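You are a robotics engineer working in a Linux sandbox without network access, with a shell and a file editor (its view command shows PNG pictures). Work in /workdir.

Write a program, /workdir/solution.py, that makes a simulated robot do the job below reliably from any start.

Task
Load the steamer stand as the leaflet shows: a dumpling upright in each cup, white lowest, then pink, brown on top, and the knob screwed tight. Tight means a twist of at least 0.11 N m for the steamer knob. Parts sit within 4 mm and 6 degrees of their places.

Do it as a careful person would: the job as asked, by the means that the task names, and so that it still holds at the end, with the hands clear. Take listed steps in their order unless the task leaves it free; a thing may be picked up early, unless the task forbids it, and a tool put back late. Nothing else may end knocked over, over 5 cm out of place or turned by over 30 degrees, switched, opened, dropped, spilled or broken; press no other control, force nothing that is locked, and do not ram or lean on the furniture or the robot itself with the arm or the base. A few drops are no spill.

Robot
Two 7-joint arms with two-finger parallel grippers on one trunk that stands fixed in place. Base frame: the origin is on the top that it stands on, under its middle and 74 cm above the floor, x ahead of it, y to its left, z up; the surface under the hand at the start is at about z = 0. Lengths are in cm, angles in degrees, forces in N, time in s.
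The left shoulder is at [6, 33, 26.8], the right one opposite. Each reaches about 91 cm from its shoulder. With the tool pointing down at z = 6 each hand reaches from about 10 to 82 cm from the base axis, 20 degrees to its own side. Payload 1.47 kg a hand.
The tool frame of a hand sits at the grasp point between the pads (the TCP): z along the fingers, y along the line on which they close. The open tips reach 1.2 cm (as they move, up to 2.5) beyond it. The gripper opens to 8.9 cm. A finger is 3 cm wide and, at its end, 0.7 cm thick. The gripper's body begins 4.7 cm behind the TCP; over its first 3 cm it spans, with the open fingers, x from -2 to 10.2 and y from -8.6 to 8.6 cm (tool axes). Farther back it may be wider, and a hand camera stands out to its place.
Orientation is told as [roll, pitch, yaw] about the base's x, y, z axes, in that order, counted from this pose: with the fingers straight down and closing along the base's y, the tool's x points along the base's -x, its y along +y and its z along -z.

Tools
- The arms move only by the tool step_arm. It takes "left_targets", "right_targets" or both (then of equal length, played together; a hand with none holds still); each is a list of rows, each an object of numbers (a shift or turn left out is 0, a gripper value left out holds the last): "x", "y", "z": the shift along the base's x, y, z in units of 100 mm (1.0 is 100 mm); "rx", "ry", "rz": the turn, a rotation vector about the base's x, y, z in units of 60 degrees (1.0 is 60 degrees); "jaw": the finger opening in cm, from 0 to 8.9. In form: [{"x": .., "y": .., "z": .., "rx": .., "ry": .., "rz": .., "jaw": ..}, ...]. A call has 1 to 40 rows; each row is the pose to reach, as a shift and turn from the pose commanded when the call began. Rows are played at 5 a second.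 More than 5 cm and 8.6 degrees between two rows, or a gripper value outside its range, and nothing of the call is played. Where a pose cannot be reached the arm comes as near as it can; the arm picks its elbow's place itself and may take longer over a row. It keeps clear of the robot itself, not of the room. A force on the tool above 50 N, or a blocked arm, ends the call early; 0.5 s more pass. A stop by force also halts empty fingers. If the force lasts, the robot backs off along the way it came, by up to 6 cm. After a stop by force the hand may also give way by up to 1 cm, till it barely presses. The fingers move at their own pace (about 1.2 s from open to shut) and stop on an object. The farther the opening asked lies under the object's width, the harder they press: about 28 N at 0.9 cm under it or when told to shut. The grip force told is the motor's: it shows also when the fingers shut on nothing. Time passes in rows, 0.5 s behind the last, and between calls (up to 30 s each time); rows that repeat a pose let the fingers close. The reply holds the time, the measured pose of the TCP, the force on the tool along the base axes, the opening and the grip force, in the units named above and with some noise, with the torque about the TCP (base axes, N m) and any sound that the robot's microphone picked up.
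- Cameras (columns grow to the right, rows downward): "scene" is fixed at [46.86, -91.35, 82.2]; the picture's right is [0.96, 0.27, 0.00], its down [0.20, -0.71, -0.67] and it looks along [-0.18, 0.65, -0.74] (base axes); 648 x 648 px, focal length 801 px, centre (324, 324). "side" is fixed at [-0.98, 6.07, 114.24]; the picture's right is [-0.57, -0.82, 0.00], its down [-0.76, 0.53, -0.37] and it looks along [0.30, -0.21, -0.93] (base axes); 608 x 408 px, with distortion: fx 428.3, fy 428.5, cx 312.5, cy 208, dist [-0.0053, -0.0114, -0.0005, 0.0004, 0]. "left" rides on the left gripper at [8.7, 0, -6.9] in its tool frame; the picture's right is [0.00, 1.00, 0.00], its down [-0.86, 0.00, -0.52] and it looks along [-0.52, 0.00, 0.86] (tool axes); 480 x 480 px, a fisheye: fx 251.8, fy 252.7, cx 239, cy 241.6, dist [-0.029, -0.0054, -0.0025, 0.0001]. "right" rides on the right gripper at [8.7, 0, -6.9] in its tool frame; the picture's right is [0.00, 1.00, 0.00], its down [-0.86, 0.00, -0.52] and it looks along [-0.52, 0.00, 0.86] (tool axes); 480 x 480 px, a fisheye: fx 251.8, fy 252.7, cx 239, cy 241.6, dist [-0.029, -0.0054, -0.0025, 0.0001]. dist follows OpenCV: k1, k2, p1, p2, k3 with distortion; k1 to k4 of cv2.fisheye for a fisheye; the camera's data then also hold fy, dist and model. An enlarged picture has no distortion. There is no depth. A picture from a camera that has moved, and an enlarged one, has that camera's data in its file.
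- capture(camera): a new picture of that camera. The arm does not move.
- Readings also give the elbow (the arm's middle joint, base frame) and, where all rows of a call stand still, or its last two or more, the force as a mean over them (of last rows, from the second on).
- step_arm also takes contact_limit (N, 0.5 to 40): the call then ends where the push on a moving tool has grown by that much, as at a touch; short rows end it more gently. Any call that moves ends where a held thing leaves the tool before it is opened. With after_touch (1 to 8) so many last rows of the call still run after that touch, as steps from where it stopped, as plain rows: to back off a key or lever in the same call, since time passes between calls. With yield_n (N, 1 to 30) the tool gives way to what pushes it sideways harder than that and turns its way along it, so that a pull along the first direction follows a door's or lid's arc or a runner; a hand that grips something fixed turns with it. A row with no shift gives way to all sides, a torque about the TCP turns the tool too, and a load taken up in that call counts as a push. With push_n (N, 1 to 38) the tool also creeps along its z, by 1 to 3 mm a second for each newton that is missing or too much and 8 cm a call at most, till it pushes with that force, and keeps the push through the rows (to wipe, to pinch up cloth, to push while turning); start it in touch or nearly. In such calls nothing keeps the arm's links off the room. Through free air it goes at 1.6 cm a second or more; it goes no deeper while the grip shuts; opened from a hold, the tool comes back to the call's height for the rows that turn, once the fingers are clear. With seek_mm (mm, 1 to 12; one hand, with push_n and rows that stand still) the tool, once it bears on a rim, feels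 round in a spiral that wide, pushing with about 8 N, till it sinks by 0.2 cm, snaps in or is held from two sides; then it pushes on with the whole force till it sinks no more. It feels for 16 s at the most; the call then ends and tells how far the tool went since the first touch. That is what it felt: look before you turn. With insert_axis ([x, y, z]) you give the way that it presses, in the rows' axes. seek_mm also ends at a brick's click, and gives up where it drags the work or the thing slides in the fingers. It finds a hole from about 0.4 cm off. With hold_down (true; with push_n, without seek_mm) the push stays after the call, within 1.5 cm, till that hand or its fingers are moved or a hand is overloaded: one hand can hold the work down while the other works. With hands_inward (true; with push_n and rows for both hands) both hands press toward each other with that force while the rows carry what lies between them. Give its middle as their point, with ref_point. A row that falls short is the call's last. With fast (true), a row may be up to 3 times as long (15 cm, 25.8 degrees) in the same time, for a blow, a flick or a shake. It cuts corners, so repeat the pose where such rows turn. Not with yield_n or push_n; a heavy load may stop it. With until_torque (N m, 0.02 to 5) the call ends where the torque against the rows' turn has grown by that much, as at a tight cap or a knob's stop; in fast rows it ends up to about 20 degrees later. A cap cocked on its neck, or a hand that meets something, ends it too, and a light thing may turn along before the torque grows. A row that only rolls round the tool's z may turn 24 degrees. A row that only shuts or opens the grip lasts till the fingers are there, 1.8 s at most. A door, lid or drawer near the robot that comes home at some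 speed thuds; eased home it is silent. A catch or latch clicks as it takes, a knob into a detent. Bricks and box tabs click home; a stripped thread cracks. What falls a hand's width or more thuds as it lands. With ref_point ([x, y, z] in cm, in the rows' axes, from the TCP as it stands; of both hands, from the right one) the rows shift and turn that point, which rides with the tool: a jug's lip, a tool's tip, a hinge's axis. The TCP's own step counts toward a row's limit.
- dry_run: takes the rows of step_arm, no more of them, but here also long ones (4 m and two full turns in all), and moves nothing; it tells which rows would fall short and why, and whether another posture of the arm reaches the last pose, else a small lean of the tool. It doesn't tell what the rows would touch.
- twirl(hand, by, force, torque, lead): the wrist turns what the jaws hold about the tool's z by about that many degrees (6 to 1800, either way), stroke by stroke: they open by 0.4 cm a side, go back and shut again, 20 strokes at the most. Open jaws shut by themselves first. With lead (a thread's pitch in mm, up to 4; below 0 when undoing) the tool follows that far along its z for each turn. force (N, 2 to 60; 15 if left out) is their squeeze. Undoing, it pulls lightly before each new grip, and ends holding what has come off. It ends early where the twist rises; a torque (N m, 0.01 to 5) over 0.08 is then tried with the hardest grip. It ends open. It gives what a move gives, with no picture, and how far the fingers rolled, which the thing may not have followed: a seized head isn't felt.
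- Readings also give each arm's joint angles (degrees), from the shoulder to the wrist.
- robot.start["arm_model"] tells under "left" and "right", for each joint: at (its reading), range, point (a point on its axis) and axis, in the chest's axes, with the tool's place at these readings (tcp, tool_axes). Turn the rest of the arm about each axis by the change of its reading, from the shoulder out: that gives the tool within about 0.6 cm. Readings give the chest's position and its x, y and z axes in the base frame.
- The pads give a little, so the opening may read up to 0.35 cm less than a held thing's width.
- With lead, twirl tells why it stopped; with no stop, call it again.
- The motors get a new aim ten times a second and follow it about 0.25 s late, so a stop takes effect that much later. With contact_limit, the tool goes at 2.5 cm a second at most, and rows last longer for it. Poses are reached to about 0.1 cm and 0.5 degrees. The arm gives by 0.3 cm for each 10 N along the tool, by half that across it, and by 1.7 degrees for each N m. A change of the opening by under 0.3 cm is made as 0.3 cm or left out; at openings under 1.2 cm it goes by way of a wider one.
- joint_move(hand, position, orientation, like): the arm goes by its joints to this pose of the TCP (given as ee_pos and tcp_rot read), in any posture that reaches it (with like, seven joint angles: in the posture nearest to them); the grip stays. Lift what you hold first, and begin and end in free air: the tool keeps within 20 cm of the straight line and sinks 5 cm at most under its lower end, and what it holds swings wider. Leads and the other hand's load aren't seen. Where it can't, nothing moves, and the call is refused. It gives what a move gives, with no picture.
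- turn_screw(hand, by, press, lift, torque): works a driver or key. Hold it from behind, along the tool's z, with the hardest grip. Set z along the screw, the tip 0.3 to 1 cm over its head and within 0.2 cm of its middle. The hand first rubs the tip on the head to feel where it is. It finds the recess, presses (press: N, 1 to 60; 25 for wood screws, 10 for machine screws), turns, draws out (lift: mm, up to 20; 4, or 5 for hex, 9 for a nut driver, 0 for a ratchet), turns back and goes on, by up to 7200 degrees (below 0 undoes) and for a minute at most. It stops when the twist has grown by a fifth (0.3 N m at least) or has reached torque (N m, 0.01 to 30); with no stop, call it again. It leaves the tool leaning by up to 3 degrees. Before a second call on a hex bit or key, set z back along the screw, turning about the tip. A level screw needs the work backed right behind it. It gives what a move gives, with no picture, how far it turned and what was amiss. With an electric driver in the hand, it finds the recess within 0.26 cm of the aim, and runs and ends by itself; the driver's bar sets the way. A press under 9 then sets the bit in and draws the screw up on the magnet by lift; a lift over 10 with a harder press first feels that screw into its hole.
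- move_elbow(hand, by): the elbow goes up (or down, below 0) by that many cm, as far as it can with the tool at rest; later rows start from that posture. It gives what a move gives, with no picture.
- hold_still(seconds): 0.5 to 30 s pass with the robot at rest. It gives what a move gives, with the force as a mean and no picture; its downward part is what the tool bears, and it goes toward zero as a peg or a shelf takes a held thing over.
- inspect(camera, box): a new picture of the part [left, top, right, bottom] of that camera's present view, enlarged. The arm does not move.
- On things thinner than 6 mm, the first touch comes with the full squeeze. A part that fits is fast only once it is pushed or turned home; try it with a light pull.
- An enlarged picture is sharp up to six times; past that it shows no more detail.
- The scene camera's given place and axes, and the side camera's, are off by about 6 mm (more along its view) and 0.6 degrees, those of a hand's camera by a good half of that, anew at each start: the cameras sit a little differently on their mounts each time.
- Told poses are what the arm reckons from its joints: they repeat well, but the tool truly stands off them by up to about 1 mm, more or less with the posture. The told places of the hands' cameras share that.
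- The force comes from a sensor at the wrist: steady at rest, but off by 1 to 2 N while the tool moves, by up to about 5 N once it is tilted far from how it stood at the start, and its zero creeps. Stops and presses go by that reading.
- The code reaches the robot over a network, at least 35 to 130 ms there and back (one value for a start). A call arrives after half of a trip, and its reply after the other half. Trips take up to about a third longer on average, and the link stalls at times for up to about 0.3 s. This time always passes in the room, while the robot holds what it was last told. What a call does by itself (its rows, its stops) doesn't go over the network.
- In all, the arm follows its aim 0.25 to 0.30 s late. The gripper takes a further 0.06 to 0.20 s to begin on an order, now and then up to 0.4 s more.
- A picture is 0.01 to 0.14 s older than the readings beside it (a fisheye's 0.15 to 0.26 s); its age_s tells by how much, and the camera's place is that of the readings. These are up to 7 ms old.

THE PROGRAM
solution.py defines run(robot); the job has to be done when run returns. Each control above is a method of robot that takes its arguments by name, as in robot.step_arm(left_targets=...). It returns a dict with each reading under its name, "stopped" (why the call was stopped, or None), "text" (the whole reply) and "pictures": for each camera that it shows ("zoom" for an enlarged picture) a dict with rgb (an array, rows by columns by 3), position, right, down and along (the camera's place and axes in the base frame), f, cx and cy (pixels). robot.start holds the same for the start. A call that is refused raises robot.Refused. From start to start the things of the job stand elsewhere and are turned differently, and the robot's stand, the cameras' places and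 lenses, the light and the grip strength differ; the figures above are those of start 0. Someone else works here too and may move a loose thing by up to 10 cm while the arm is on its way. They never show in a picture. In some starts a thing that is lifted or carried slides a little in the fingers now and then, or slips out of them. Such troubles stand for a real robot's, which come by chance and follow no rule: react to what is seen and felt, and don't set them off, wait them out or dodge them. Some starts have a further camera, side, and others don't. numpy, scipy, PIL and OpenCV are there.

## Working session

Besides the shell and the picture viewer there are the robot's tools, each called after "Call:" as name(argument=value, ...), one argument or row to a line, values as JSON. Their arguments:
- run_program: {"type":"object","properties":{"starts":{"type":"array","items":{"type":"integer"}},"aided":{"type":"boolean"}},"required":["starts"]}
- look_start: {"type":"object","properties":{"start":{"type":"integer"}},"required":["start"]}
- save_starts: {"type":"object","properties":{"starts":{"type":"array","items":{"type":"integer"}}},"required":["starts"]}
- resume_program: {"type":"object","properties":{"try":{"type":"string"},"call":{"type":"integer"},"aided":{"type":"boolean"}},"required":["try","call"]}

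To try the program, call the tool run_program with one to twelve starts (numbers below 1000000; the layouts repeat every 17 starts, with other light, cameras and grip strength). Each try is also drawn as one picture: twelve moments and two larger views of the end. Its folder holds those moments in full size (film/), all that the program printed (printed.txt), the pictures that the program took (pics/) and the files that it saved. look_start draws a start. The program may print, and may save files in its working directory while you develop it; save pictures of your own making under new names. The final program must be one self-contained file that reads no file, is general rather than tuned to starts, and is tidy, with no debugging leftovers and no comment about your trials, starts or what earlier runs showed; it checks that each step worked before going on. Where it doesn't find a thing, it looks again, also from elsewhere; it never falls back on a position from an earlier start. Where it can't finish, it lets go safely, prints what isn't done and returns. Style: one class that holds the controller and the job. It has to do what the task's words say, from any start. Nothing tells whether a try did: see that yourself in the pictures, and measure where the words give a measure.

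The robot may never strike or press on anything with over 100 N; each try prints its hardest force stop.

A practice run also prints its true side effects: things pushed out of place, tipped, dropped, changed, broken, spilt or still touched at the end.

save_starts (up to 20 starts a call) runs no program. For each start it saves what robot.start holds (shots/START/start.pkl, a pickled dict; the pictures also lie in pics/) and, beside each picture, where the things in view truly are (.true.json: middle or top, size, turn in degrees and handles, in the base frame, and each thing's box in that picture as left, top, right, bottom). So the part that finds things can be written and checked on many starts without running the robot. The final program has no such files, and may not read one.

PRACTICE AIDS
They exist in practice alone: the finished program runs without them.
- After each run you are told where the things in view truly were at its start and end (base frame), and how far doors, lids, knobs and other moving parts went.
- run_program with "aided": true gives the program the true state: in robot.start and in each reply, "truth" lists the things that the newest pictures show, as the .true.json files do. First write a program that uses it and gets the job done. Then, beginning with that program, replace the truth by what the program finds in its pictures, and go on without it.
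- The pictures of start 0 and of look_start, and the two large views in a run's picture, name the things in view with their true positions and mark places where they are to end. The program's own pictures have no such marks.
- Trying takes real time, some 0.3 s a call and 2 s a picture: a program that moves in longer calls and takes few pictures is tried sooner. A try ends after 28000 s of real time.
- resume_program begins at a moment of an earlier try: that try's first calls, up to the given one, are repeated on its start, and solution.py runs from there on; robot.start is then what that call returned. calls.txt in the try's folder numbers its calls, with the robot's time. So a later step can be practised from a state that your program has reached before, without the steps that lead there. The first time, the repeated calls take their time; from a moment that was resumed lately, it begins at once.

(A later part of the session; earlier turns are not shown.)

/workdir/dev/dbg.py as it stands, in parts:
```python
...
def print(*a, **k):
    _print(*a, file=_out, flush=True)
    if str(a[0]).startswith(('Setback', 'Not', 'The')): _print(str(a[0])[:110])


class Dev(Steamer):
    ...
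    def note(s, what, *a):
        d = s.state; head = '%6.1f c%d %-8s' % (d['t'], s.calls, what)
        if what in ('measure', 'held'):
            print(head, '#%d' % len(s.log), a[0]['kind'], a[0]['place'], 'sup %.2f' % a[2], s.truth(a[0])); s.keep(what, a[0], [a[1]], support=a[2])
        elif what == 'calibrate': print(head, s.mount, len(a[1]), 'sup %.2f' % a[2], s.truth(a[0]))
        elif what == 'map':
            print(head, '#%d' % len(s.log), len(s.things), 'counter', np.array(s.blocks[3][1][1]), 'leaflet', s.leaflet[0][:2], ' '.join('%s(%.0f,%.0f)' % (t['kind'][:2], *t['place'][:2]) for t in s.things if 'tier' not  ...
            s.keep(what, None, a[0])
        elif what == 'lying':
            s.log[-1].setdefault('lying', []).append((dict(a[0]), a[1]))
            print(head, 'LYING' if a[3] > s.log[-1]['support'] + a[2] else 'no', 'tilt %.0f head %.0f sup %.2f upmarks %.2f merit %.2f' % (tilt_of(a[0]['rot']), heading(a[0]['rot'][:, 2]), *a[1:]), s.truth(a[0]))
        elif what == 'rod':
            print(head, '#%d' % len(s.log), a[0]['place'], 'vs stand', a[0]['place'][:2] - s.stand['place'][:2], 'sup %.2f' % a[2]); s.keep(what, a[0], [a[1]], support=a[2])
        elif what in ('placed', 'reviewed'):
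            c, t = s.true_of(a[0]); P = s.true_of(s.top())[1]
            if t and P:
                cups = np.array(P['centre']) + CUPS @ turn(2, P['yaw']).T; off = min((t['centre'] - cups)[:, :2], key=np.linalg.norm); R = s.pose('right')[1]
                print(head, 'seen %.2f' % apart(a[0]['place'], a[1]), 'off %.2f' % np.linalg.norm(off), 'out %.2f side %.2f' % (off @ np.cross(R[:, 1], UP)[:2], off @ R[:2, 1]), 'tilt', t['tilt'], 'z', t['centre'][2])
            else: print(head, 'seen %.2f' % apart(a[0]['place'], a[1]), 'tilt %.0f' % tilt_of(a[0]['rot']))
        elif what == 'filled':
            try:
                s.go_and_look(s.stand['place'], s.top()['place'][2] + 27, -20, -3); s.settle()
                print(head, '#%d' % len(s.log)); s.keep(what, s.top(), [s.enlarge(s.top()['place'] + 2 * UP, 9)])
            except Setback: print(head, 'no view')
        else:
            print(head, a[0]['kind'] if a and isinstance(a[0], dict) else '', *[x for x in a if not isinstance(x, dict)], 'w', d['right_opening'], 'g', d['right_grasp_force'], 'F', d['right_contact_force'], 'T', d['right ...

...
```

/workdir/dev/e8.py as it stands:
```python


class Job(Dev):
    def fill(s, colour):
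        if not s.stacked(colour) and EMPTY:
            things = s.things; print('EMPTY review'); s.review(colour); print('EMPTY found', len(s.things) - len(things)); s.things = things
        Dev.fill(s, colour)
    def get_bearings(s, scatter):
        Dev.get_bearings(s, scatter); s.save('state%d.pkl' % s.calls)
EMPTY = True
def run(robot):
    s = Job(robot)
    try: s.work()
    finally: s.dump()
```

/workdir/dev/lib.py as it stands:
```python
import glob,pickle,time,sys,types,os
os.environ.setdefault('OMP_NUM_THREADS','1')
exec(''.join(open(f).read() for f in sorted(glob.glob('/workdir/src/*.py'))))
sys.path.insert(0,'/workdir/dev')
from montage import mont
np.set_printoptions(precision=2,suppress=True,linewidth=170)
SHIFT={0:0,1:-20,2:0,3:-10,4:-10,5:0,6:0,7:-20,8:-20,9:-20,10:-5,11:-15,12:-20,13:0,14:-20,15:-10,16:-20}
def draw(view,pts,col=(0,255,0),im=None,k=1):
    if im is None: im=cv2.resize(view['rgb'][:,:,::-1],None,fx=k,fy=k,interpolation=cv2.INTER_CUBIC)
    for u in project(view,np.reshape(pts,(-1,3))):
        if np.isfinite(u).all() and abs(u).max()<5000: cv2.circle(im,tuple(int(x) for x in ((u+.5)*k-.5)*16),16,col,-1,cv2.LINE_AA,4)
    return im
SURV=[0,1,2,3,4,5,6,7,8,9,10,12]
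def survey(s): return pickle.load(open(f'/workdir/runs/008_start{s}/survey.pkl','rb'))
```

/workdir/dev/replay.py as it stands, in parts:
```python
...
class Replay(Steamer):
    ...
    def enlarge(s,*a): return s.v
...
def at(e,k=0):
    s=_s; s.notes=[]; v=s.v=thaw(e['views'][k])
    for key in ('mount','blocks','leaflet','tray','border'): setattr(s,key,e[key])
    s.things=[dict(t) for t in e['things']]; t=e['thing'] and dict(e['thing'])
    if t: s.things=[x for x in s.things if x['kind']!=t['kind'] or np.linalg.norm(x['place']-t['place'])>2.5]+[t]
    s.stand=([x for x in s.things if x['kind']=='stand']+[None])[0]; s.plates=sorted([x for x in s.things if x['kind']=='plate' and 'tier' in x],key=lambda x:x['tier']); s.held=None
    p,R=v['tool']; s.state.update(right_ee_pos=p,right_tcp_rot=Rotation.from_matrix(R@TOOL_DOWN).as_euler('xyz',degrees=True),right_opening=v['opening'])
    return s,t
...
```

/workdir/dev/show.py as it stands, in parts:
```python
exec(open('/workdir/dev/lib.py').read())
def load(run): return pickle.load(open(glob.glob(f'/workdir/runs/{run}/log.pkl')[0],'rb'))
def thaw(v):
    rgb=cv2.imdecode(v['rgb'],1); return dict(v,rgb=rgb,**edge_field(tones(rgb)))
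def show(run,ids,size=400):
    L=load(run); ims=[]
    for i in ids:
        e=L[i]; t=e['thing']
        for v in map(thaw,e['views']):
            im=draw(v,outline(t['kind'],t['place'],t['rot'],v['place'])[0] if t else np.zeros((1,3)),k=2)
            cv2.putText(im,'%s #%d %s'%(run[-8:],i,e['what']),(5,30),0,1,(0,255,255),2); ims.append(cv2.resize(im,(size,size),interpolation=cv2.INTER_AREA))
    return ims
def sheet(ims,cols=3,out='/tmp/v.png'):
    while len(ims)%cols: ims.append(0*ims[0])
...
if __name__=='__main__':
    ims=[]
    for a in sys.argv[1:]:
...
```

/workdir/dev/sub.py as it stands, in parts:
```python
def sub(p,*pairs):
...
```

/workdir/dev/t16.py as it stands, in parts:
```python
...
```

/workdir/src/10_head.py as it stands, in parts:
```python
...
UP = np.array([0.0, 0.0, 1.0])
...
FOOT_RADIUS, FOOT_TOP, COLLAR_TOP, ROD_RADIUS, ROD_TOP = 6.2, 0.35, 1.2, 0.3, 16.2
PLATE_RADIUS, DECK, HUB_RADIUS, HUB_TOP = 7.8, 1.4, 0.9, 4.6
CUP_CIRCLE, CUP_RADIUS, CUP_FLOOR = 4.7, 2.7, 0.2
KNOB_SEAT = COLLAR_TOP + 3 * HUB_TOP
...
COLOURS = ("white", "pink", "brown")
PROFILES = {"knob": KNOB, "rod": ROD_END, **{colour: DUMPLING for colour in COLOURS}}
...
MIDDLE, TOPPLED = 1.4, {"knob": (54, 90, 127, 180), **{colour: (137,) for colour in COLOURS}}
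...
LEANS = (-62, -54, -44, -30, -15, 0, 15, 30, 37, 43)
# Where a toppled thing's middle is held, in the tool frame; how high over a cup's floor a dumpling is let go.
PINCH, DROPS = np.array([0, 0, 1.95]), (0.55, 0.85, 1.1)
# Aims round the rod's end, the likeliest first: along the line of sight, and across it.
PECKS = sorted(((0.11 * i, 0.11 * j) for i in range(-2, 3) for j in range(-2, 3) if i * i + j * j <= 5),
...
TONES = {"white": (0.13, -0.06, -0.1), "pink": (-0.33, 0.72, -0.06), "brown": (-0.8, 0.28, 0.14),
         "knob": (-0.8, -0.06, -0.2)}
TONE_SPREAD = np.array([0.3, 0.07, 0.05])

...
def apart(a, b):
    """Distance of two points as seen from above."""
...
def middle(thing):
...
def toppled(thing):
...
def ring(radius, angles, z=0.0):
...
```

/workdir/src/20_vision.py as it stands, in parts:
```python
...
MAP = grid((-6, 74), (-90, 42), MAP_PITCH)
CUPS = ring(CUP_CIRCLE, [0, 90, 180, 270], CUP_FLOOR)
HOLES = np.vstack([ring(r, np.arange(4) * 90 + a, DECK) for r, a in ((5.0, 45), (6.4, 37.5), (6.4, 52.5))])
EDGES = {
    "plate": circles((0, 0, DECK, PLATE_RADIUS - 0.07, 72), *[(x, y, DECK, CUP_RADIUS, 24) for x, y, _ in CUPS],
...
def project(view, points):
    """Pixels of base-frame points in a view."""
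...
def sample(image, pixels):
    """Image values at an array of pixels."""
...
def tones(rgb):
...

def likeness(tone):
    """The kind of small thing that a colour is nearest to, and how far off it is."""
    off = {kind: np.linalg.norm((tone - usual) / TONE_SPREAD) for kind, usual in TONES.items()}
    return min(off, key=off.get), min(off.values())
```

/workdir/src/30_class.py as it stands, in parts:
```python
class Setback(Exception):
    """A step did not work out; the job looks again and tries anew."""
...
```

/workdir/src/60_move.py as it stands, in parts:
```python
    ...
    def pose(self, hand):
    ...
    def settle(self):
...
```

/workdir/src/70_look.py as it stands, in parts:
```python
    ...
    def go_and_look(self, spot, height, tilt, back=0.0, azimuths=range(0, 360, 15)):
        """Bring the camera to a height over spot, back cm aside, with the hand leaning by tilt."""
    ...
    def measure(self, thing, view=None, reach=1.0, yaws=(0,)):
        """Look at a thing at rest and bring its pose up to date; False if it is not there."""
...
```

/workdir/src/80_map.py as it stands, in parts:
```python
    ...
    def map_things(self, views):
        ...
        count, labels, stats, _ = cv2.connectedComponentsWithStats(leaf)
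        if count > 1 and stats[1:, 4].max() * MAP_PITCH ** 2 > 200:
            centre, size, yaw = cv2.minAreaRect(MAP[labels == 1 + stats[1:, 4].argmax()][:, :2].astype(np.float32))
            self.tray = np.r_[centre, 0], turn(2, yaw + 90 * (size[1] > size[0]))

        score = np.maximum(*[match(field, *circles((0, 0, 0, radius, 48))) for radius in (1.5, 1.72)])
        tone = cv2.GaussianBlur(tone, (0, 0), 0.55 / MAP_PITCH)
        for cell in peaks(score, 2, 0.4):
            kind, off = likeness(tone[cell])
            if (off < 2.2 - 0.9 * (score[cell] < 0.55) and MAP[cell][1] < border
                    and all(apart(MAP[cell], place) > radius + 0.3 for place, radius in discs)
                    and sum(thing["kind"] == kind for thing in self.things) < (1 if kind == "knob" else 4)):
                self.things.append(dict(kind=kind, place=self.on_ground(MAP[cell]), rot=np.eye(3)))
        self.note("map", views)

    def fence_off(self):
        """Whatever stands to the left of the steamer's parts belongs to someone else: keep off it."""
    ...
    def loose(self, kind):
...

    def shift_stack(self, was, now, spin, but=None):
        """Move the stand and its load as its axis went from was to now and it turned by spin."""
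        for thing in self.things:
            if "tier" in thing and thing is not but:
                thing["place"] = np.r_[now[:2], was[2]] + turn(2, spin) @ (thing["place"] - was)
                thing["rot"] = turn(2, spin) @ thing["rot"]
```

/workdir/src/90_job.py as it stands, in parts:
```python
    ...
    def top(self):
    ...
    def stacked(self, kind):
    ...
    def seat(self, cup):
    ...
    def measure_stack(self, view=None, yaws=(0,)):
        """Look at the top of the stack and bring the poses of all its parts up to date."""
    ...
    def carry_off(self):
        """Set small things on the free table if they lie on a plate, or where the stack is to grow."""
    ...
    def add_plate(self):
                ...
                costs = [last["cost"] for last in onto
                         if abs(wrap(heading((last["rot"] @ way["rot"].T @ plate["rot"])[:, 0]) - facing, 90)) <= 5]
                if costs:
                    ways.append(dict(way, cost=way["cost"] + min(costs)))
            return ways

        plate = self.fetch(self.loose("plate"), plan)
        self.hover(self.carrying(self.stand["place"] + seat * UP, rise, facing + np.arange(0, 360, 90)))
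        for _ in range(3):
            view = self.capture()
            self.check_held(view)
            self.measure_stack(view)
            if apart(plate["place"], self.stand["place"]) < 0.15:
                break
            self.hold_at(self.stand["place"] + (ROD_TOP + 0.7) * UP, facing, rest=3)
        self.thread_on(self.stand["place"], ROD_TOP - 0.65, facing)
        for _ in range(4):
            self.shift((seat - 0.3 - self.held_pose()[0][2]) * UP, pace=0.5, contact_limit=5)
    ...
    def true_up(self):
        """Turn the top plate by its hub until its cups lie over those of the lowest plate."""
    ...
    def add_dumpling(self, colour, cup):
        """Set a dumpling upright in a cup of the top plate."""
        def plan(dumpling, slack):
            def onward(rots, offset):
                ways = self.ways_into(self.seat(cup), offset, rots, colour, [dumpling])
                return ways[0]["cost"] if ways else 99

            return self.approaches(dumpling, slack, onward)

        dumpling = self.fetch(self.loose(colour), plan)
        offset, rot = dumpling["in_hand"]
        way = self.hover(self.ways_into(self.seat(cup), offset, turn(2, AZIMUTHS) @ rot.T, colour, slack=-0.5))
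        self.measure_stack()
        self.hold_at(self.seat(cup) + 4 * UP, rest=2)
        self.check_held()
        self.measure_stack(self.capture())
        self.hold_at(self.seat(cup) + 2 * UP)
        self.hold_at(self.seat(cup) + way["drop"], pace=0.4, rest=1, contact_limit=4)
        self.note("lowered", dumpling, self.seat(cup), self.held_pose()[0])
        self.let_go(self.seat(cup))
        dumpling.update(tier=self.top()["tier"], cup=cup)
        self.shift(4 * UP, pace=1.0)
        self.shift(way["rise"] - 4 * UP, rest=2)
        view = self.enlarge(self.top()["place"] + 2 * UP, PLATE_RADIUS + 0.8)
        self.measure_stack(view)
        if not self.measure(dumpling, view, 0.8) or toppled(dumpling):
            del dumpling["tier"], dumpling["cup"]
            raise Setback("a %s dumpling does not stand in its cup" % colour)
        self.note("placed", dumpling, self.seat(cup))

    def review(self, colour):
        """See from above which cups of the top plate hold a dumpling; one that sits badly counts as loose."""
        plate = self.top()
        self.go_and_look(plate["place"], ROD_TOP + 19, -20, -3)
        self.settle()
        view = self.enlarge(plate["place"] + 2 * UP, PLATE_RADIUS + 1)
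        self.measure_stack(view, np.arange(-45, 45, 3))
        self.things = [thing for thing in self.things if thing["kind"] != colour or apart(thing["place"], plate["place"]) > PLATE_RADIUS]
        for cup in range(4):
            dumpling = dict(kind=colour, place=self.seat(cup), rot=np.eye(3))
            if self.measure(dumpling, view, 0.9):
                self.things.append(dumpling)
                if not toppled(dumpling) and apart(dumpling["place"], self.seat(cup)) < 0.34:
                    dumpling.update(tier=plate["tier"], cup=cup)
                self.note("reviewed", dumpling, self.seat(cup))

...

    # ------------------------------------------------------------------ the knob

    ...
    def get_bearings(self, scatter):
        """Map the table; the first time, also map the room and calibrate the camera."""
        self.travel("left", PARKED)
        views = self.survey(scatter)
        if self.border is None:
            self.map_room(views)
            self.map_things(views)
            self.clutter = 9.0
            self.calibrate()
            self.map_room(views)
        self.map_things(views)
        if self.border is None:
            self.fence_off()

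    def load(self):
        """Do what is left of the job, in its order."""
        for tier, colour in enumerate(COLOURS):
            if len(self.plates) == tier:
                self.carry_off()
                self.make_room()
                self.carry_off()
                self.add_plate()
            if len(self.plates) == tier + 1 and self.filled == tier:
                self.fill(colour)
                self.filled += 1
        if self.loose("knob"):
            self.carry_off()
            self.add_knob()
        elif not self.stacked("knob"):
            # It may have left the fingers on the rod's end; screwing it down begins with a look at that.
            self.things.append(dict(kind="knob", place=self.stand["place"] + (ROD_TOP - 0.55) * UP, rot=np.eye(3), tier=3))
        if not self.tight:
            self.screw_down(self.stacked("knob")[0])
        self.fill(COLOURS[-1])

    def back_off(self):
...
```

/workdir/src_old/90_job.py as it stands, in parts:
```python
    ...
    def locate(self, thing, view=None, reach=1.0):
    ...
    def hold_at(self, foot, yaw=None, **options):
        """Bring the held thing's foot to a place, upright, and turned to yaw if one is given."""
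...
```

```bash
cd /workdir && python dev/t16.py 038_start34 038_start35; grep -B14 -A3 "c180 lowered" runs/038_start35/log.txt | cut -c1-150;  grep -B10 -A3 "c437 lowered" runs/038_start34/log.txt | cut -c1-150
```

```text
038_start34 ('held', 'high', 'brown') 8 [-0.01  0.04  0.06] [0.02 0.03 0.03]
038_start34 ('held', 'high', 'pink') 8 [0.02 0.01 0.04] [0.04 0.03 0.04]
038_start34 ('held', 'high', 'white') 8 [-0.01  0.05  0.02] [0.02 0.02 0.03]
038_start34 ('measure', 'high', 'brown') 12 [ 0.02  0.01 -0.07] [0.03 0.03 0.05]
038_start34 ('measure', 'high', 'pink') 12 [ 0.    0.01 -0.07] [0.05 0.03 0.05]
038_start34 ('measure', 'high', 'white') 12 [ 0.01 -0.   -0.07] [0.04 0.05 0.05]
038_start34 ('measure', 'low', 'brown') 4 [ 0.01 -0.    0.  ] [0.01 0.01 0.  ]
038_start34 ('measure', 'low', 'pink') 4 [0.01 0.03 0.  ] [0.05 0.03 0.  ]
038_start34 ('measure', 'low', 'white') 4 [-0.    0.02  0.  ] [0.03 0.02 0.  ]
038_start35 ('held', 'high', 'brown') 8 [ 0.   -0.    0.04] [0.06 0.03 0.04]
038_start35 ('held', 'high', 'pink') 8 [-0.01 -0.01 -0.  ] [0.04 0.03 0.03]
038_start35 ('held', 'high', 'white') 8 [-0.01  0.01 -0.01] [0.03 0.03 0.03]
038_start35 ('measure', 'high', 'brown') 12 [ 0.04  0.01 -0.06] [0.13 0.04 0.05]
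038_start35 ('measure', 'high', 'pink') 12 [ 0.03 -0.01 -0.06] [0.03 0.03 0.05]
038_start35 ('measure', 'high', 'white') 12 [ 0.02  0.02 -0.06] [0.03 0.03 0.05]
038_start35 ('measure', 'low', 'brown') 4 [0.03 0.01 0.  ] [0.05 0.04 0.  ]
038_start35 ('measure', 'low', 'pink') 4 [ 0.02 -0.02  0.  ] [0.01 0.04 0.  ]
038_start35 ('measure', 'low', 'white') 4 [0.   0.02 0.  ] [0.03 0.04 0.  ]
 203.5 c146 measure  #30 plate [ 24.94 -25.49   1.16] sup 0.90 est-true [ 0.04  0.01 -0.04] tilt 0/0 dyaw -0
 205.9 c148 held     #31 white [ 26.1  -20.98   5.39] sup 0.89 est-true [ 0.04  0.03 -0.01] tilt 1/1
 205.9 c149 measure  #32 plate [ 24.93 -25.46   1.17] sup 0.92 est-true [ 0.03  0.04 -0.03] tilt 0/0 dyaw -0
 208.8 c151 lowered  white [ 26.17 -20.93   1.4 ] [ 26.14 -20.84   1.95] w 2.84 g 11.0 F [0.3, -0.1, -0.2] T [0.01, 0.05, -0.02]
 214.4 c156 measure  #33 plate [ 24.99 -25.47   1.24] sup 0.89 est-true [-0.01 -0.07  0.04] tilt 0/1 dyaw -0
 214.4 c156 measure  #34 white [ 26.27 -20.68   1.4 ] sup 0.83 est-true [0.07 0.02 0.  ] tilt 0/1
 214.4 c156 placed   seen 0.26 off 0.16 out -0.07 side -0.15 tilt 1 z 3.0
 222.7 c162 measure  #35 white [  7.66 -63.17   0.  ] sup 0.84 est-true [-0.04  0.03  0.  ] tilt 0/0
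 225.3 c164 measure  #36 white [  7.65 -63.16   0.  ] sup 0.85 est-true [-0.05  0.04  0.  ] tilt 0/0
 230.8 c167 gripped  white w 2.84 g 11.2 F [0.2, 0.1, 0.3] T [-0.01, 0.01, -0.01]
 234.5 c170 held     #37 white [  7.64 -63.13   6.96] sup 0.81 est-true [-0.06  0.03 -0.04] tilt 1/0
 240.6 c175 measure  #38 plate [ 24.96 -25.43   1.25] sup 0.89 est-true [-0.04 -0.03  0.05] tilt 0/1 dyaw 0
 243.0 c177 held     #39 white [ 20.36 -24.37   5.34] sup 0.88 est-true [-0.03 -0.03  0.04] tilt 1/1
 243.0 c178 measure  #40 plate [ 24.94 -25.43   1.2 ] sup 0.71 est-true [-0.06 -0.03  0.  ] tilt 0/1 dyaw 0
 245.9 c180 lowered  white [ 20.4  -24.21   1.4 ] [ 20.45 -24.19   1.98] w 2.84 g 11.7 F [0.4, 0.0, -0.1] T [0.01, 0.05, -0.01]
 251.4 c185 measure  #41 plate [ 24.97 -25.47   1.18] sup 0.93 est-true [ 0.07  0.03 -0.02] tilt 0/0 dyaw -0
 251.4 c185 measure  #42 white [ 20.52 -24.04   1.4 ] sup 0.87 est-true [ 0.02 -0.04 -0.1 ] tilt 0/0
 251.4 c185 placed   seen 0.22 off 0.32 out -0.30 side 0.09 tilt 0 z 3.1
 542.8 c415 measure  #134 plate [ 13.59 -10.79  10.4 ] sup 0.82 est-true [-0.01  0.01  0.  ] tilt 0/0 dyaw -0
 542.8 c415 measure  #135 brown [12.55 -6.22 10.6 ] sup 0.85 est-true [-0.05 -0.02 -0.1 ] tilt 0/0
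 542.8 c415 placed   seen 0.07 off 0.14 out -0.13 side 0.06 tilt 0 z 12.3
 549.5 c420 measure  #136 brown [ 47.21 -44.21   0.4 ] sup 0.92 est-true [ 0.01 -0.01  0.  ] tilt 0/0
 552.0 c422 measure  #137 brown [ 47.2  -44.21   0.4 ] sup 0.91 est-true [-0.   -0.01  0.  ] tilt 0/0
 557.1 c425 gripped  brown w 2.88 g 7.2 F [0.0, -0.1, -0.4] T [0.02, 0.03, 0.01]
 560.7 c428 held     #138 brown [ 47.18 -44.23   7.46] sup 0.96 est-true [ 0.   -0.03  0.06] tilt 1/0
 565.6 c432 measure  #139 plate [ 13.66 -10.76  10.38] sup 0.84 est-true [ 0.06  0.04 -0.02] tilt 0/0 dyaw -0
 567.2 c434 held     #140 brown [  9.07 -11.9   14.53] sup 0.95 est-true [ 0.07 -0.01  0.03] tilt 0/2
 567.2 c435 measure  #141 plate [ 13.62 -10.76  10.38] sup 0.74 est-true [ 0.02  0.04 -0.02] tilt 0/0 dyaw -0
 569.9 c437 lowered  brown [  9.05 -11.87  10.6 ] [  9.06 -11.91  11.11] w 2.85 g 6.1 F [0.3, -0.3, -0.5] T [0.02, 0.04, -0.01]
 574.7 c442 measure  #142 plate [ 13.63 -10.79  10.37] sup 0.84 est-true [ 0.03  0.01 -0.03] tilt 0/0 dyaw -0
 574.7 c442 measure  #143 brown [  9.11 -11.78  10.6 ] sup 0.84 est-true [ 0.01 -0.08 -0.1 ] tilt 0/0
 574.7 c442 placed   seen 0.13 off 0.24 out -0.24 side -0.02 tilt 0 z 12.3
```

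```bash
cd /workdir && cat > dev/e20.py <<'EOF'
exec(open('/workdir/dev/show.py').read().split("if __name__")[0])
ims=[]
for r in sys.argv[1:]:
    L=load(r); seen=set()
    for k,e in enumerate(L):
        t=e['thing']
        if e['what']=='measure' and t['kind']=='plate' and 'tier' in t and e['views'][0]['place'][2]>33 and abs(e['views'][0]['axes'][2,2])>0.93 and len(seen)<4 and k+1<len(L) and L[k+1]['thing'] and L[k+1]['thing']['kind'] in COLOURS and L[k+1]['t']==e['t']:
            seen.add(k); ims.append(cv2.resize(thaw(e['views'][0])['rgb'][:,:,::-1],(380,380),interpolation=cv2.INTER_AREA))
sheet(ims,4)
EOF
python dev/e20.py 038_start34 038_start35
```

```text
(no output)
```

View /tmp/v.png

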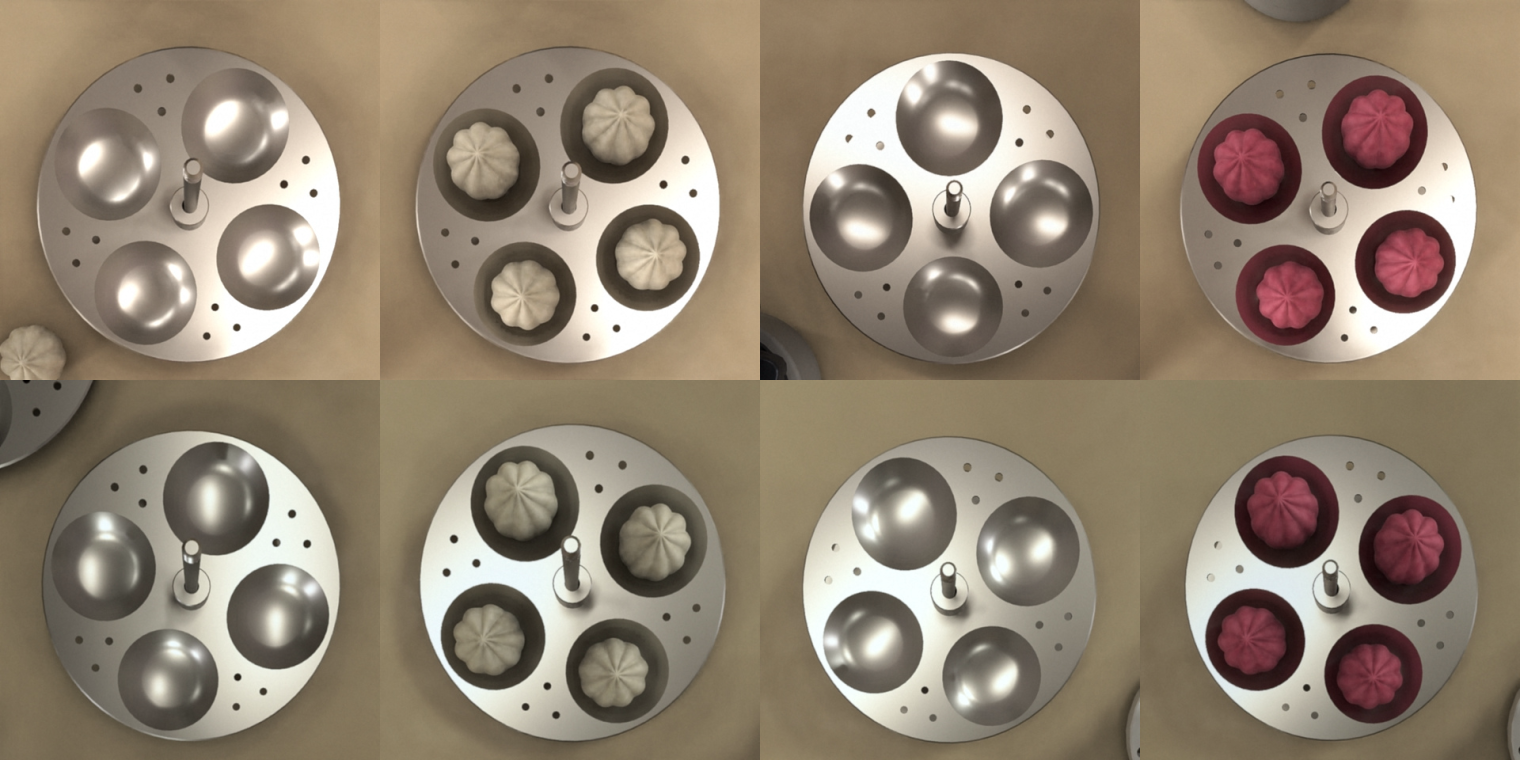

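```bash
cd /workdir && cat > dev/e21.py <<'EOF'
exec(open('/workdir/dev/replay.py').read())
def tint(v,plate):
    tone=tones(v['rgb'])
    def med(p):
        px=project(v,plate['place']+p@plate['rot'].T); rgb=sample(v['rgb'],px); ok=rgb.max(1)<245
        return np.median(sample(tone,px)[ok],0) if ok.sum()>3 else np.full(3,np.nan)
    deck=med(np.vstack([ring(r,np.add.outer([45,135,225,315],np.linspace(-8,8,9)).ravel(),DECK) for r in (4,5.7,7.2)]))
    return [med(c+np.vstack([ring(r,np.arange(0,360,20),1.7) for r in (0.4,0.8,1.2)]))-deck for c in CUPS]
for f in sorted(glob.glob('/workdir/runs/03[3458]_*/log.pkl')):
    L=pickle.load(open(f,'rb'))
    for k,e in enumerate(L):
        t=e['thing']
        if e['what']=='filled' or e['what']=='measure' and t['kind']=='plate' and 'tier' in t and e['views'][0]['place'][2]>33 and abs(e['views'][0]['axes'][2,2])>0.93 and k+1<len(L) and L[k+1]['thing'] and L[k+1]['thing']['kind'] in COLOURS and L[k+1]['t']==e['t']:
            n=sum(x.get('tier')==t['tier'] and x['kind'] in COLOURS for x in e['things'])
            print(f.split('/')[-2],COLOURS[t['tier']],n,*tint(thaw(e['views'][0]),t))
EOF
python dev/e21.py | sort -k2,3 | cut -c1-150
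```

```text
038_start34 brown 0 [ 0.02  0.01 -0.  ] [ 0.27 -0.01 -0.01] [ 0.12 -0.01 -0.01] [-0.    0.01  0.  ]
038_start35 brown 0 [-0.03 -0.   -0.  ] [ 0.06 -0.   -0.  ] [-0.13  0.    0.01] [-0.13  0.    0.01]
033_start18 brown 4 [-0.74  0.36  0.33] [-0.75  0.37  0.34] [-0.88  0.37  0.34] [-0.91  0.38  0.36]
033_start18 brown 4 [-0.74  0.36  0.34] [-0.79  0.37  0.35] [-0.92  0.37  0.34] [-0.9   0.37  0.35]
033_start18 brown 4 [-0.74  0.37  0.33] [-0.79  0.35  0.33] [-0.89  0.35  0.32] [-0.88  0.37  0.35]
033_start18 brown 4 [-0.76  0.36  0.33] [-0.85  0.36  0.33] [-0.94  0.37  0.32] [-0.92  0.37  0.35]
033_start18 brown 4 [-0.77  0.37  0.35] [-0.81  0.37  0.34] [-0.9   0.37  0.34] [-0.92  0.38  0.34]
033_start18 brown 4 [-0.77  0.37  0.35] [-0.83  0.35  0.34] [-0.95  0.36  0.32] [-0.92  0.38  0.35]
033_start18 brown 4 [-0.8   0.35  0.33] [-0.79  0.36  0.32] [-0.9   0.37  0.34] [-0.93  0.37  0.36]
033_start18 brown 4 [-0.81  0.37  0.34] [-0.83  0.36  0.33] [-0.96  0.36  0.33] [-0.96  0.37  0.35]
033_start18 brown 4 [-0.82  0.38  0.35] [-0.8   0.37  0.35] [-0.93  0.37  0.35] [-0.95  0.38  0.36]
033_start24 brown 4 [-0.82  0.36  0.33] [-0.93  0.37  0.34] [-1.01  0.38  0.36] [-0.84  0.37  0.35]
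033_start24 brown 4 [-0.83  0.35  0.32] [-0.9   0.37  0.34] [-0.99  0.37  0.35] [-0.81  0.37  0.34]
033_start24 brown 4 [-0.83  0.36  0.33] [-0.94  0.38  0.36] [-0.98  0.38  0.36] [-0.89  0.37  0.35]
033_start24 brown 4 [-0.84  0.35  0.31] [-0.87  0.36  0.32] [-0.97  0.38  0.35] [-0.83  0.35  0.31]
033_start25 brown 4 [-0.91  0.37  0.37] [-1.01  0.38  0.36] [-0.98  0.38  0.35] [-0.92  0.38  0.36]
033_start25 brown 4 [-0.92  0.37  0.37] [-1.03  0.37  0.35] [-1.    0.38  0.36] [-0.92  0.37  0.35]
033_start27 brown 4 [-1.14  0.38  0.36] [-1.13  0.38  0.37] [-1.09  0.36  0.34] [-1.11  0.37  0.36]
033_start31 brown 4 [-0.9   0.36  0.31] [-0.96  0.38  0.33] [-0.99  0.39  0.34] [-0.93  0.38  0.34]
038_start34 brown 4 [-0.72  0.38  0.35] [-0.61  0.35  0.34] [-0.72  0.36  0.34] [-0.79  0.36  0.35]
038_start35 brown 4 [-0.94  0.36  0.34] [-1.08  0.36  0.32] [-0.97  0.38  0.34] [-1.08  0.38  0.36]
038_start34 pink 0 [-0.08  0.    0.  ] [ 0.13 -0.   -0.  ] [-0.06  0.    0.01] [-0.18  0.    0.01]
038_start35 pink 0 [-0.05  0.01  0.  ] [-0.05  0.    0.  ] [-0.14  0.01  0.01] [-0.1   0.01  0.  ]
033_start18 pink 4 [-0.42  0.79  0.12] [-0.5   0.8   0.13] [-0.46  0.8   0.12] [-0.51  0.82  0.13]
033_start24 pink 4 [-0.42  0.82  0.12] [-0.39  0.83  0.11] [-0.45  0.83  0.12] [-0.53  0.83  0.14]
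033_start25 pink 4 [-0.67  0.84  0.15] [-0.71  0.81  0.14] [-0.84  0.82  0.14] [-0.78  0.84  0.15]
033_start27 pink 4 [-0.52  0.81  0.12] [-0.6   0.83  0.14] [-0.58  0.83  0.12] [-0.63  0.84  0.14]
033_start30 pink 4 [-0.29  0.79  0.11] [-0.38  0.82  0.12] [-0.41  0.83  0.13] [-0.27  0.82  0.11]
033_start31 pink 4 [-0.64  0.84  0.11] [-0.55  0.85  0.11] [-0.67  0.86  0.14] [-0.58  0.84  0.11]
038_start34 pink 4 [-0.21  0.82  0.1 ] [-0.15  0.78  0.1 ] [-0.26  0.82  0.1 ] [-0.34  0.83  0.11]
038_start35 pink 4 [-0.71  0.84  0.13] [-0.75  0.82  0.13] [-0.74  0.84  0.14] [-0.81  0.84  0.14]
038_start34 white 0 [ 0.05 -0.   -0.01] [ 0.04 -0.   -0.  ] [-0.01  0.   -0.  ] [ 0.18 -0.01 -0.02]
038_start35 white 0 [ 0.04  0.01 -0.  ] [-0.03  0.01  0.  ] [-0.11  0.01  0.01] [-0.11  0.01  0.  ]
033_start18 white 4 [ 0.08 -0.    0.07] [-0.01  0.    0.08] [0.02 0.   0.07] [0.03 0.   0.08]
033_start22 white 4 [0.28 0.   0.07] [0.19 0.01 0.08] [0.07 0.02 0.1 ] [0.22 0.01 0.08]
033_start24 white 4 [-0.11  0.04  0.07] [-0.19  0.04  0.08] [-0.22  0.04  0.09] [-0.12  0.03  0.08]
033_start25 white 4 [-0.05  0.02  0.11] [-0.07  0.03  0.11] [-0.14  0.03  0.11] [-0.2   0.03  0.12]
033_start27 white 4 [-0.13  0.02  0.09] [-0.17  0.03  0.11] [-0.14  0.01  0.1 ] [-0.19  0.03  0.12]
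033_start30 white 4 [0.04 0.02 0.07] [-0.03  0.03  0.1 ] [0.12 0.   0.04] [0.1  0.01 0.06]
033_start30 white 4 [0.08 0.01 0.07] [-0.02  0.03  0.11] [0.13 0.01 0.05] [0.11 0.01 0.05]
033_start30 white 4 [0.09 0.01 0.07] [-0.01  0.02  0.11] [0.12 0.   0.05] [0.09 0.01 0.06]
033_start30 white 4 [0.19 0.   0.06] [0.1  0.01 0.09] [ 0.22 -0.    0.04] [0.1  0.02 0.  ]
033_start31 white 4 [-0.2   0.04  0.08] [-0.12  0.04  0.07] [-0.24  0.05  0.1 ] [-0.16  0.04  0.08]
038_start34 white 4 [0.14 0.   0.07] [0.08 0.01 0.08] [0.14 0.   0.07] [ 0.25 -0.01  0.05]
038_start35 white 4 [-0.24  0.02  0.1 ] [-0.26  0.02  0.1 ] [-0.24  0.02  0.1 ] [-0.33  0.03  0.12]
```

```bash
cd /workdir && python - <<'EOF'
exec(open('/workdir/dev/sub.py').read())
sub('src/10_head.py','= 4.7, 2.7, 0.2','= 4.7, 2.7, 0.26',
'''# Where a toppled thing's middle is held, in the tool frame; how high over a cup's floor a dumpling is let go.
PINCH, DROPS = np.array([0, 0, 1.95]), (0.55, 0.85, 1.1)
''','''# Where a toppled thing's middle is held, in the tool frame.
PINCH = np.array([0, 0, 1.95])
# How high over a cup's floor a dumpling is let go, and how far the opening fingers draw it toward the hand.
DROPS, DRAW = (0.5, 0.8, 1.05), 0.15
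''',
'''TONE_SPREAD =''','''# On a plate they count from its steel.
TINTS = {"steel": (0, 0, 0), "white": (0, 0.02, 0.058), "pink": (-0.5, 0.82, 0.12), "brown": (-0.9, 0.37, 0.34),
         "knob": (-1.1, 0, 0)}
TONE_SPREAD =''')
sub('src/20_vision.py','''def likeness(tone):
    """The kind of small thing that a colour is nearest to, and how far off it is."""
    off = {kind: np.linalg.norm((tone - usual) / TONE_SPREAD) for kind, usual in TONES.items()}''','''def tone_at(view, points):
    """The usual colour at some points, glare left out."""
    rgb = sample(view["rgb"], project(view, points))
    return np.median(tones(rgb[rgb.max(1) <= max(244, rgb.max(1).min())]), 0)


def likeness(tone, palette):
    """The kind that a colour is nearest to, and how far off it is."""
    off = {kind: np.linalg.norm((tone - usual) / TONE_SPREAD) for kind, usual in palette.items()}''',
'''EDGES = {''','''BRIDGES = np.vstack([ring(r, np.add.outer([45, 135, 225, 315], np.arange(-8, 9, 2)).ravel(), DECK) for r in (4, 5.7, 7.2)])
PATCH = np.vstack([ring(r, np.arange(0, 360, 20), MIDDLE) for r in (0.4, 0.8, 1.2)])
EDGES = {''')
sub('src/80_map.py','likeness(tone[cell])','likeness(tone[cell], TONES)',
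'''                    and all(apart(MAP[cell], place) > radius + 0.3 for place, radius in discs)
                    and sum(thing["kind"] == kind for thing in self.things) < (1 if kind == "knob" else 4)):''',
'''                    and all(apart(MAP[cell], place) > radius + 0.3 for place, radius in discs) and self.missing(kind)):''',
'''    def shift_stack(''','''    def missing(self, kind):
        return kind in TOPPLED and sum(thing["kind"] == kind for thing in self.things) < (1 if kind == "knob" else 4)

    def shift_stack(''')
t=open('/workdir/src/90_job.py').read()
a=t.index('    def review('); b=t.index('    # ------------------------------------------------------------------ the knob')
t=t[:a]+'''    def review(self, plate):
        """See from above what lies on a plate; only what stands well in a cup of its own tier counts as loaded."""
        self.go_and_look(plate["place"], ROD_TOP + 19, -20, -3)
        self.settle()
        view, tier = self.enlarge(plate["place"] + 2 * UP, PLATE_RADIUS + 1), plate.get("tier")
        if tier is None:
            self.locate(plate, view)
        else:
            self.measure_stack(view, np.arange(-45, 45, 3))
        self.things = [thing for thing in self.things if thing["kind"] not in PROFILES
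                       or apart(thing["place"], plate["place"]) > PLATE_RADIUS or thing.get("tier", tier) != tier]
        steel = tone_at(view, plate["place"] + BRIDGES @ plate["rot"].T)
        for k, spot in enumerate(plate["place"] + np.vstack([CUPS, ring(5.4, [45, 135, 225, 315], DECK)]) @ plate["rot"].T):
            thing = dict(kind=likeness(tone_at(view, spot + PATCH) - steel, TINTS)[0], place=spot, rot=np.eye(3))
            self.note("tint", thing["kind"], tone_at(view, spot + PATCH) - steel)
            if (self.missing(thing["kind"]) and self.measure(thing, view, 0.9 if k < 4 else 1.6)
                    and all(np.linalg.norm(middle(thing) - middle(other)) > 2.5 for other in self.things)):
                self.things.append(thing)
                if k < 4 and COLOURS.index(thing["kind"]) == tier and not toppled(thing) and apart(thing["place"], spot) < 0.32:
                    thing.update(tier=tier, cup=k)
                self.note("reviewed", thing, spot)

    def fill(self, colour):
        """Bring the top plate to where it has a dumpling standing well in each cup."""
        for _ in range(3):
            self.true_up()
            self.carry_off()
            for cup in sorted({0, 1, 2, 3} - {thing["cup"] for thing in self.stacked(colour)}):
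                self.add_dumpling(colour, cup)
            self.review(self.top())
            if len(self.stacked(colour)) == 4:
                return
        raise Setback("the %s dumplings do not stay in their cups" % colour)

'''+t[b:]
t=t.replace('if k < 4 and COLOURS.index(thing["kind"]) == tier and not toppled(thing) and apart(thing["place"], spot) < 0.32:','if (k < 4 and tier is not None and thing["kind"] == COLOURS[tier] and not toppled(thing)\n                        and apart(thing["place"], spot) < 0.32):')
open('/workdir/src/90_job.py','w').write(t)
sub('src/90_job.py','''        self.hold_at(self.seat(cup) + 2 * UP)
        self.hold_at(self.seat(cup) + way["drop"],''','''        aim = self.seat(cup) + DRAW * np.cross(self.pose(self.hand)[1][:, 1], UP)
        self.hold_at(aim + 2 * UP)
        self.hold_at(aim + way["drop"],''',
'''            self.fence_off()
''','''            self.fence_off()
        for plate in self.plates[-1:] + self.loose("plate"):
            if any(map(self.missing, TOPPLED)):
                self.review(plate)
''',
'''        self.fill(COLOURS[-1])
''','''        self.fill(COLOURS[-1])
''','''        for _ in range(3):
            skew =''','''        for _ in range(0 if self.stacked("knob") else 3):
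            skew =''')
sub('dev/dbg.py',"        elif what == 'rod':","        elif what == 'tint':\n            if a[0] not in ('steel',) + COLOURS or a[0] == 'white' and a[1][2] < 0.045 or a[0] == 'steel' and a[1][2] > 0.018: print(head, *a)\n        elif what == 'rod':")
sub('dev/e8.py',"s.review(colour)","s.things = [t for t in things if t['kind'] != colour]; n = len(s.things); s.review(s.top())","len(s.things) - len(things)","len(s.things) - n")
EOF
dev/build.sh dev/dbg.py dev/e8.py; cat > dev/e22.py <<'EOF'
exec(open('/workdir/dev/replay.py').read())
Replay.go_and_look=Replay.settle=lambda s,*a:None
for f in sorted(glob.glob('/workdir/runs/03[38]_*/log.pkl')):
    L=pickle.load(open(f,'rb')); done=set()
    for k,e in enumerate(L):
        t=e['thing']
        if e['what']=='filled' or e['what']=='measure' and t['kind']=='plate' and 'tier' in t and e['views'][0]['place'][2]>33 and abs(e['views'][0]['axes'][2,2])>0.93 and k+1<len(L) and L[k+1]['thing'] and L[k+1]['thing']['kind'] in COLOURS and L[k+1]['t']==e['t']:
            n=sum(x.get('tier')==t['tier'] and x['kind'] in COLOURS for x in e['things'])
            if (t['tier'],n) in done: continue
            done.add((t['tier'],n)); s,t=at(e); s.things=[x for x in s.things if 'tier' in x]; s.review(t)
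            print(f.split('/')[-2],COLOURS[t['tier']],n,''.join(x[1][0] for x in s.notes if x[0]=='tint'),[(x[1]['kind'][0],'tier' in x[1],round(float(apart(x[1]['place'],x[2])),2)) for x in s.notes if x[0]=='reviewed'])
EOF
python dev/e22.py
```

```text
033_start18 white 4 wwwwssss [('w', True, 0.23), ('w', True, 0.22), ('w', True, 0.08), ('w', True, 0.21)]
033_start18 pink 4 ppppwsss [('p', True, 0.22), ('p', True, 0.22), ('p', True, 0.24), ('p', True, 0.3)]
033_start18 brown 4 bbbbssss [('b', True, 0.27), ('b', True, 0.19), ('b', True, 0.26), ('b', True, 0.26)]
033_start22 white 4 wwwwssss [('w', True, 0.09), ('w', True, 0.32), ('w', True, 0.05), ('w', True, 0.19)]
033_start24 white 4 wwwwswss [('w', True, 0.18), ('w', True, 0.08), ('w', True, 0.26), ('w', False, 0.33)]
033_start24 pink 4 ppppssss [('p', True, 0.19), ('p', True, 0.15), ('p', True, 0.31), ('p', True, 0.24)]
033_start24 brown 4 bbbbssss [('b', False, 0.35), ('b', True, 0.24), ('b', True, 0.26), ('b', True, 0.26)]
033_start25 white 4 wwwwssss [('w', True, 0.06), ('w', True, 0.24), ('w', True, 0.25), ('w', False, 0.37)]
033_start25 pink 4 ppppsssw [('p', True, 0.31), ('p', True, 0.31), ('p', True, 0.22), ('p', True, 0.15)]
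033_start25 brown 4 bbbbssss [('b', True, 0.24), ('b', True, 0.27), ('b', True, 0.27), ('b', True, 0.12)]
033_start27 white 4 wwwwssss [('w', True, 0.3), ('w', True, 0.21), ('w', False, 0.34), ('w', True, 0.19)]
033_start27 pink 4 ppppssss [('p', True, 0.23), ('p', True, 0.11), ('p', False, 0.44), ('p', True, 0.22)]
033_start27 brown 4 bbbbssss [('b', True, 0.23), ('b', True, 0.23), ('b', True, 0.17), ('b', True, 0.15)]
033_start30 white 4 wwwwssss [('w', True, 0.19), ('w', True, 0.23), ('w', True, 0.2), ('w', False, 0.33)]
033_start30 pink 4 ppppssss [('p', True, 0.23), ('p', True, 0.22), ('p', True, 0.1), ('p', True, 0.28)]
033_start31 white 4 wwwwssss [('w', True, 0.2), ('w', True, 0.13), ('w', True, 0.11), ('w', True, 0.28)]
033_start31 pink 4 ppppsssw [('p', True, 0.09), ('p', True, 0.19), ('p', True, 0.1), ('p', True, 0.26)]
033_start31 brown 4 bbbbssss [('b', True, 0.26), ('b', True, 0.23), ('b', True, 0.1), ('b', True, 0.29)]
038_start34 white 0 ssssssss []
038_start34 white 4 wwwwssss [('w', True, 0.17), ('w', True, 0.19), ('w', True, 0.05), ('w', True, 0.15)]
038_start34 pink 0 ssssssss []
038_start34 pink 4 ppppssss [('p', True, 0.32), ('p', True, 0.12), ('p', True, 0.14), ('p', True, 0.09)]
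038_start34 brown 0 ssssssss []
038_start34 brown 4 bbbbssww [('b', True, 0.1), ('b', True, 0.12), ('b', True, 0.12), ('b', True, 0.23)]
038_start35 white 0 ssssssss []
038_start35 white 4 wwwwssss [('w', True, 0.27), ('w', True, 0.24), ('w', True, 0.26), ('w', True, 0.05)]
038_start35 pink 0 ssssssss []
038_start35 pink 4 ppppssss [('p', True, 0.19), ('p', True, 0.09), ('p', True, 0.24), ('p', True, 0.18)]
038_start35 brown 0 ssssssss []
038_start35 brown 4 bbbbssss [('b', True, 0.27), ('b', True, 0.14), ('b', True, 0.19), ('b', True, 0.13)]
```

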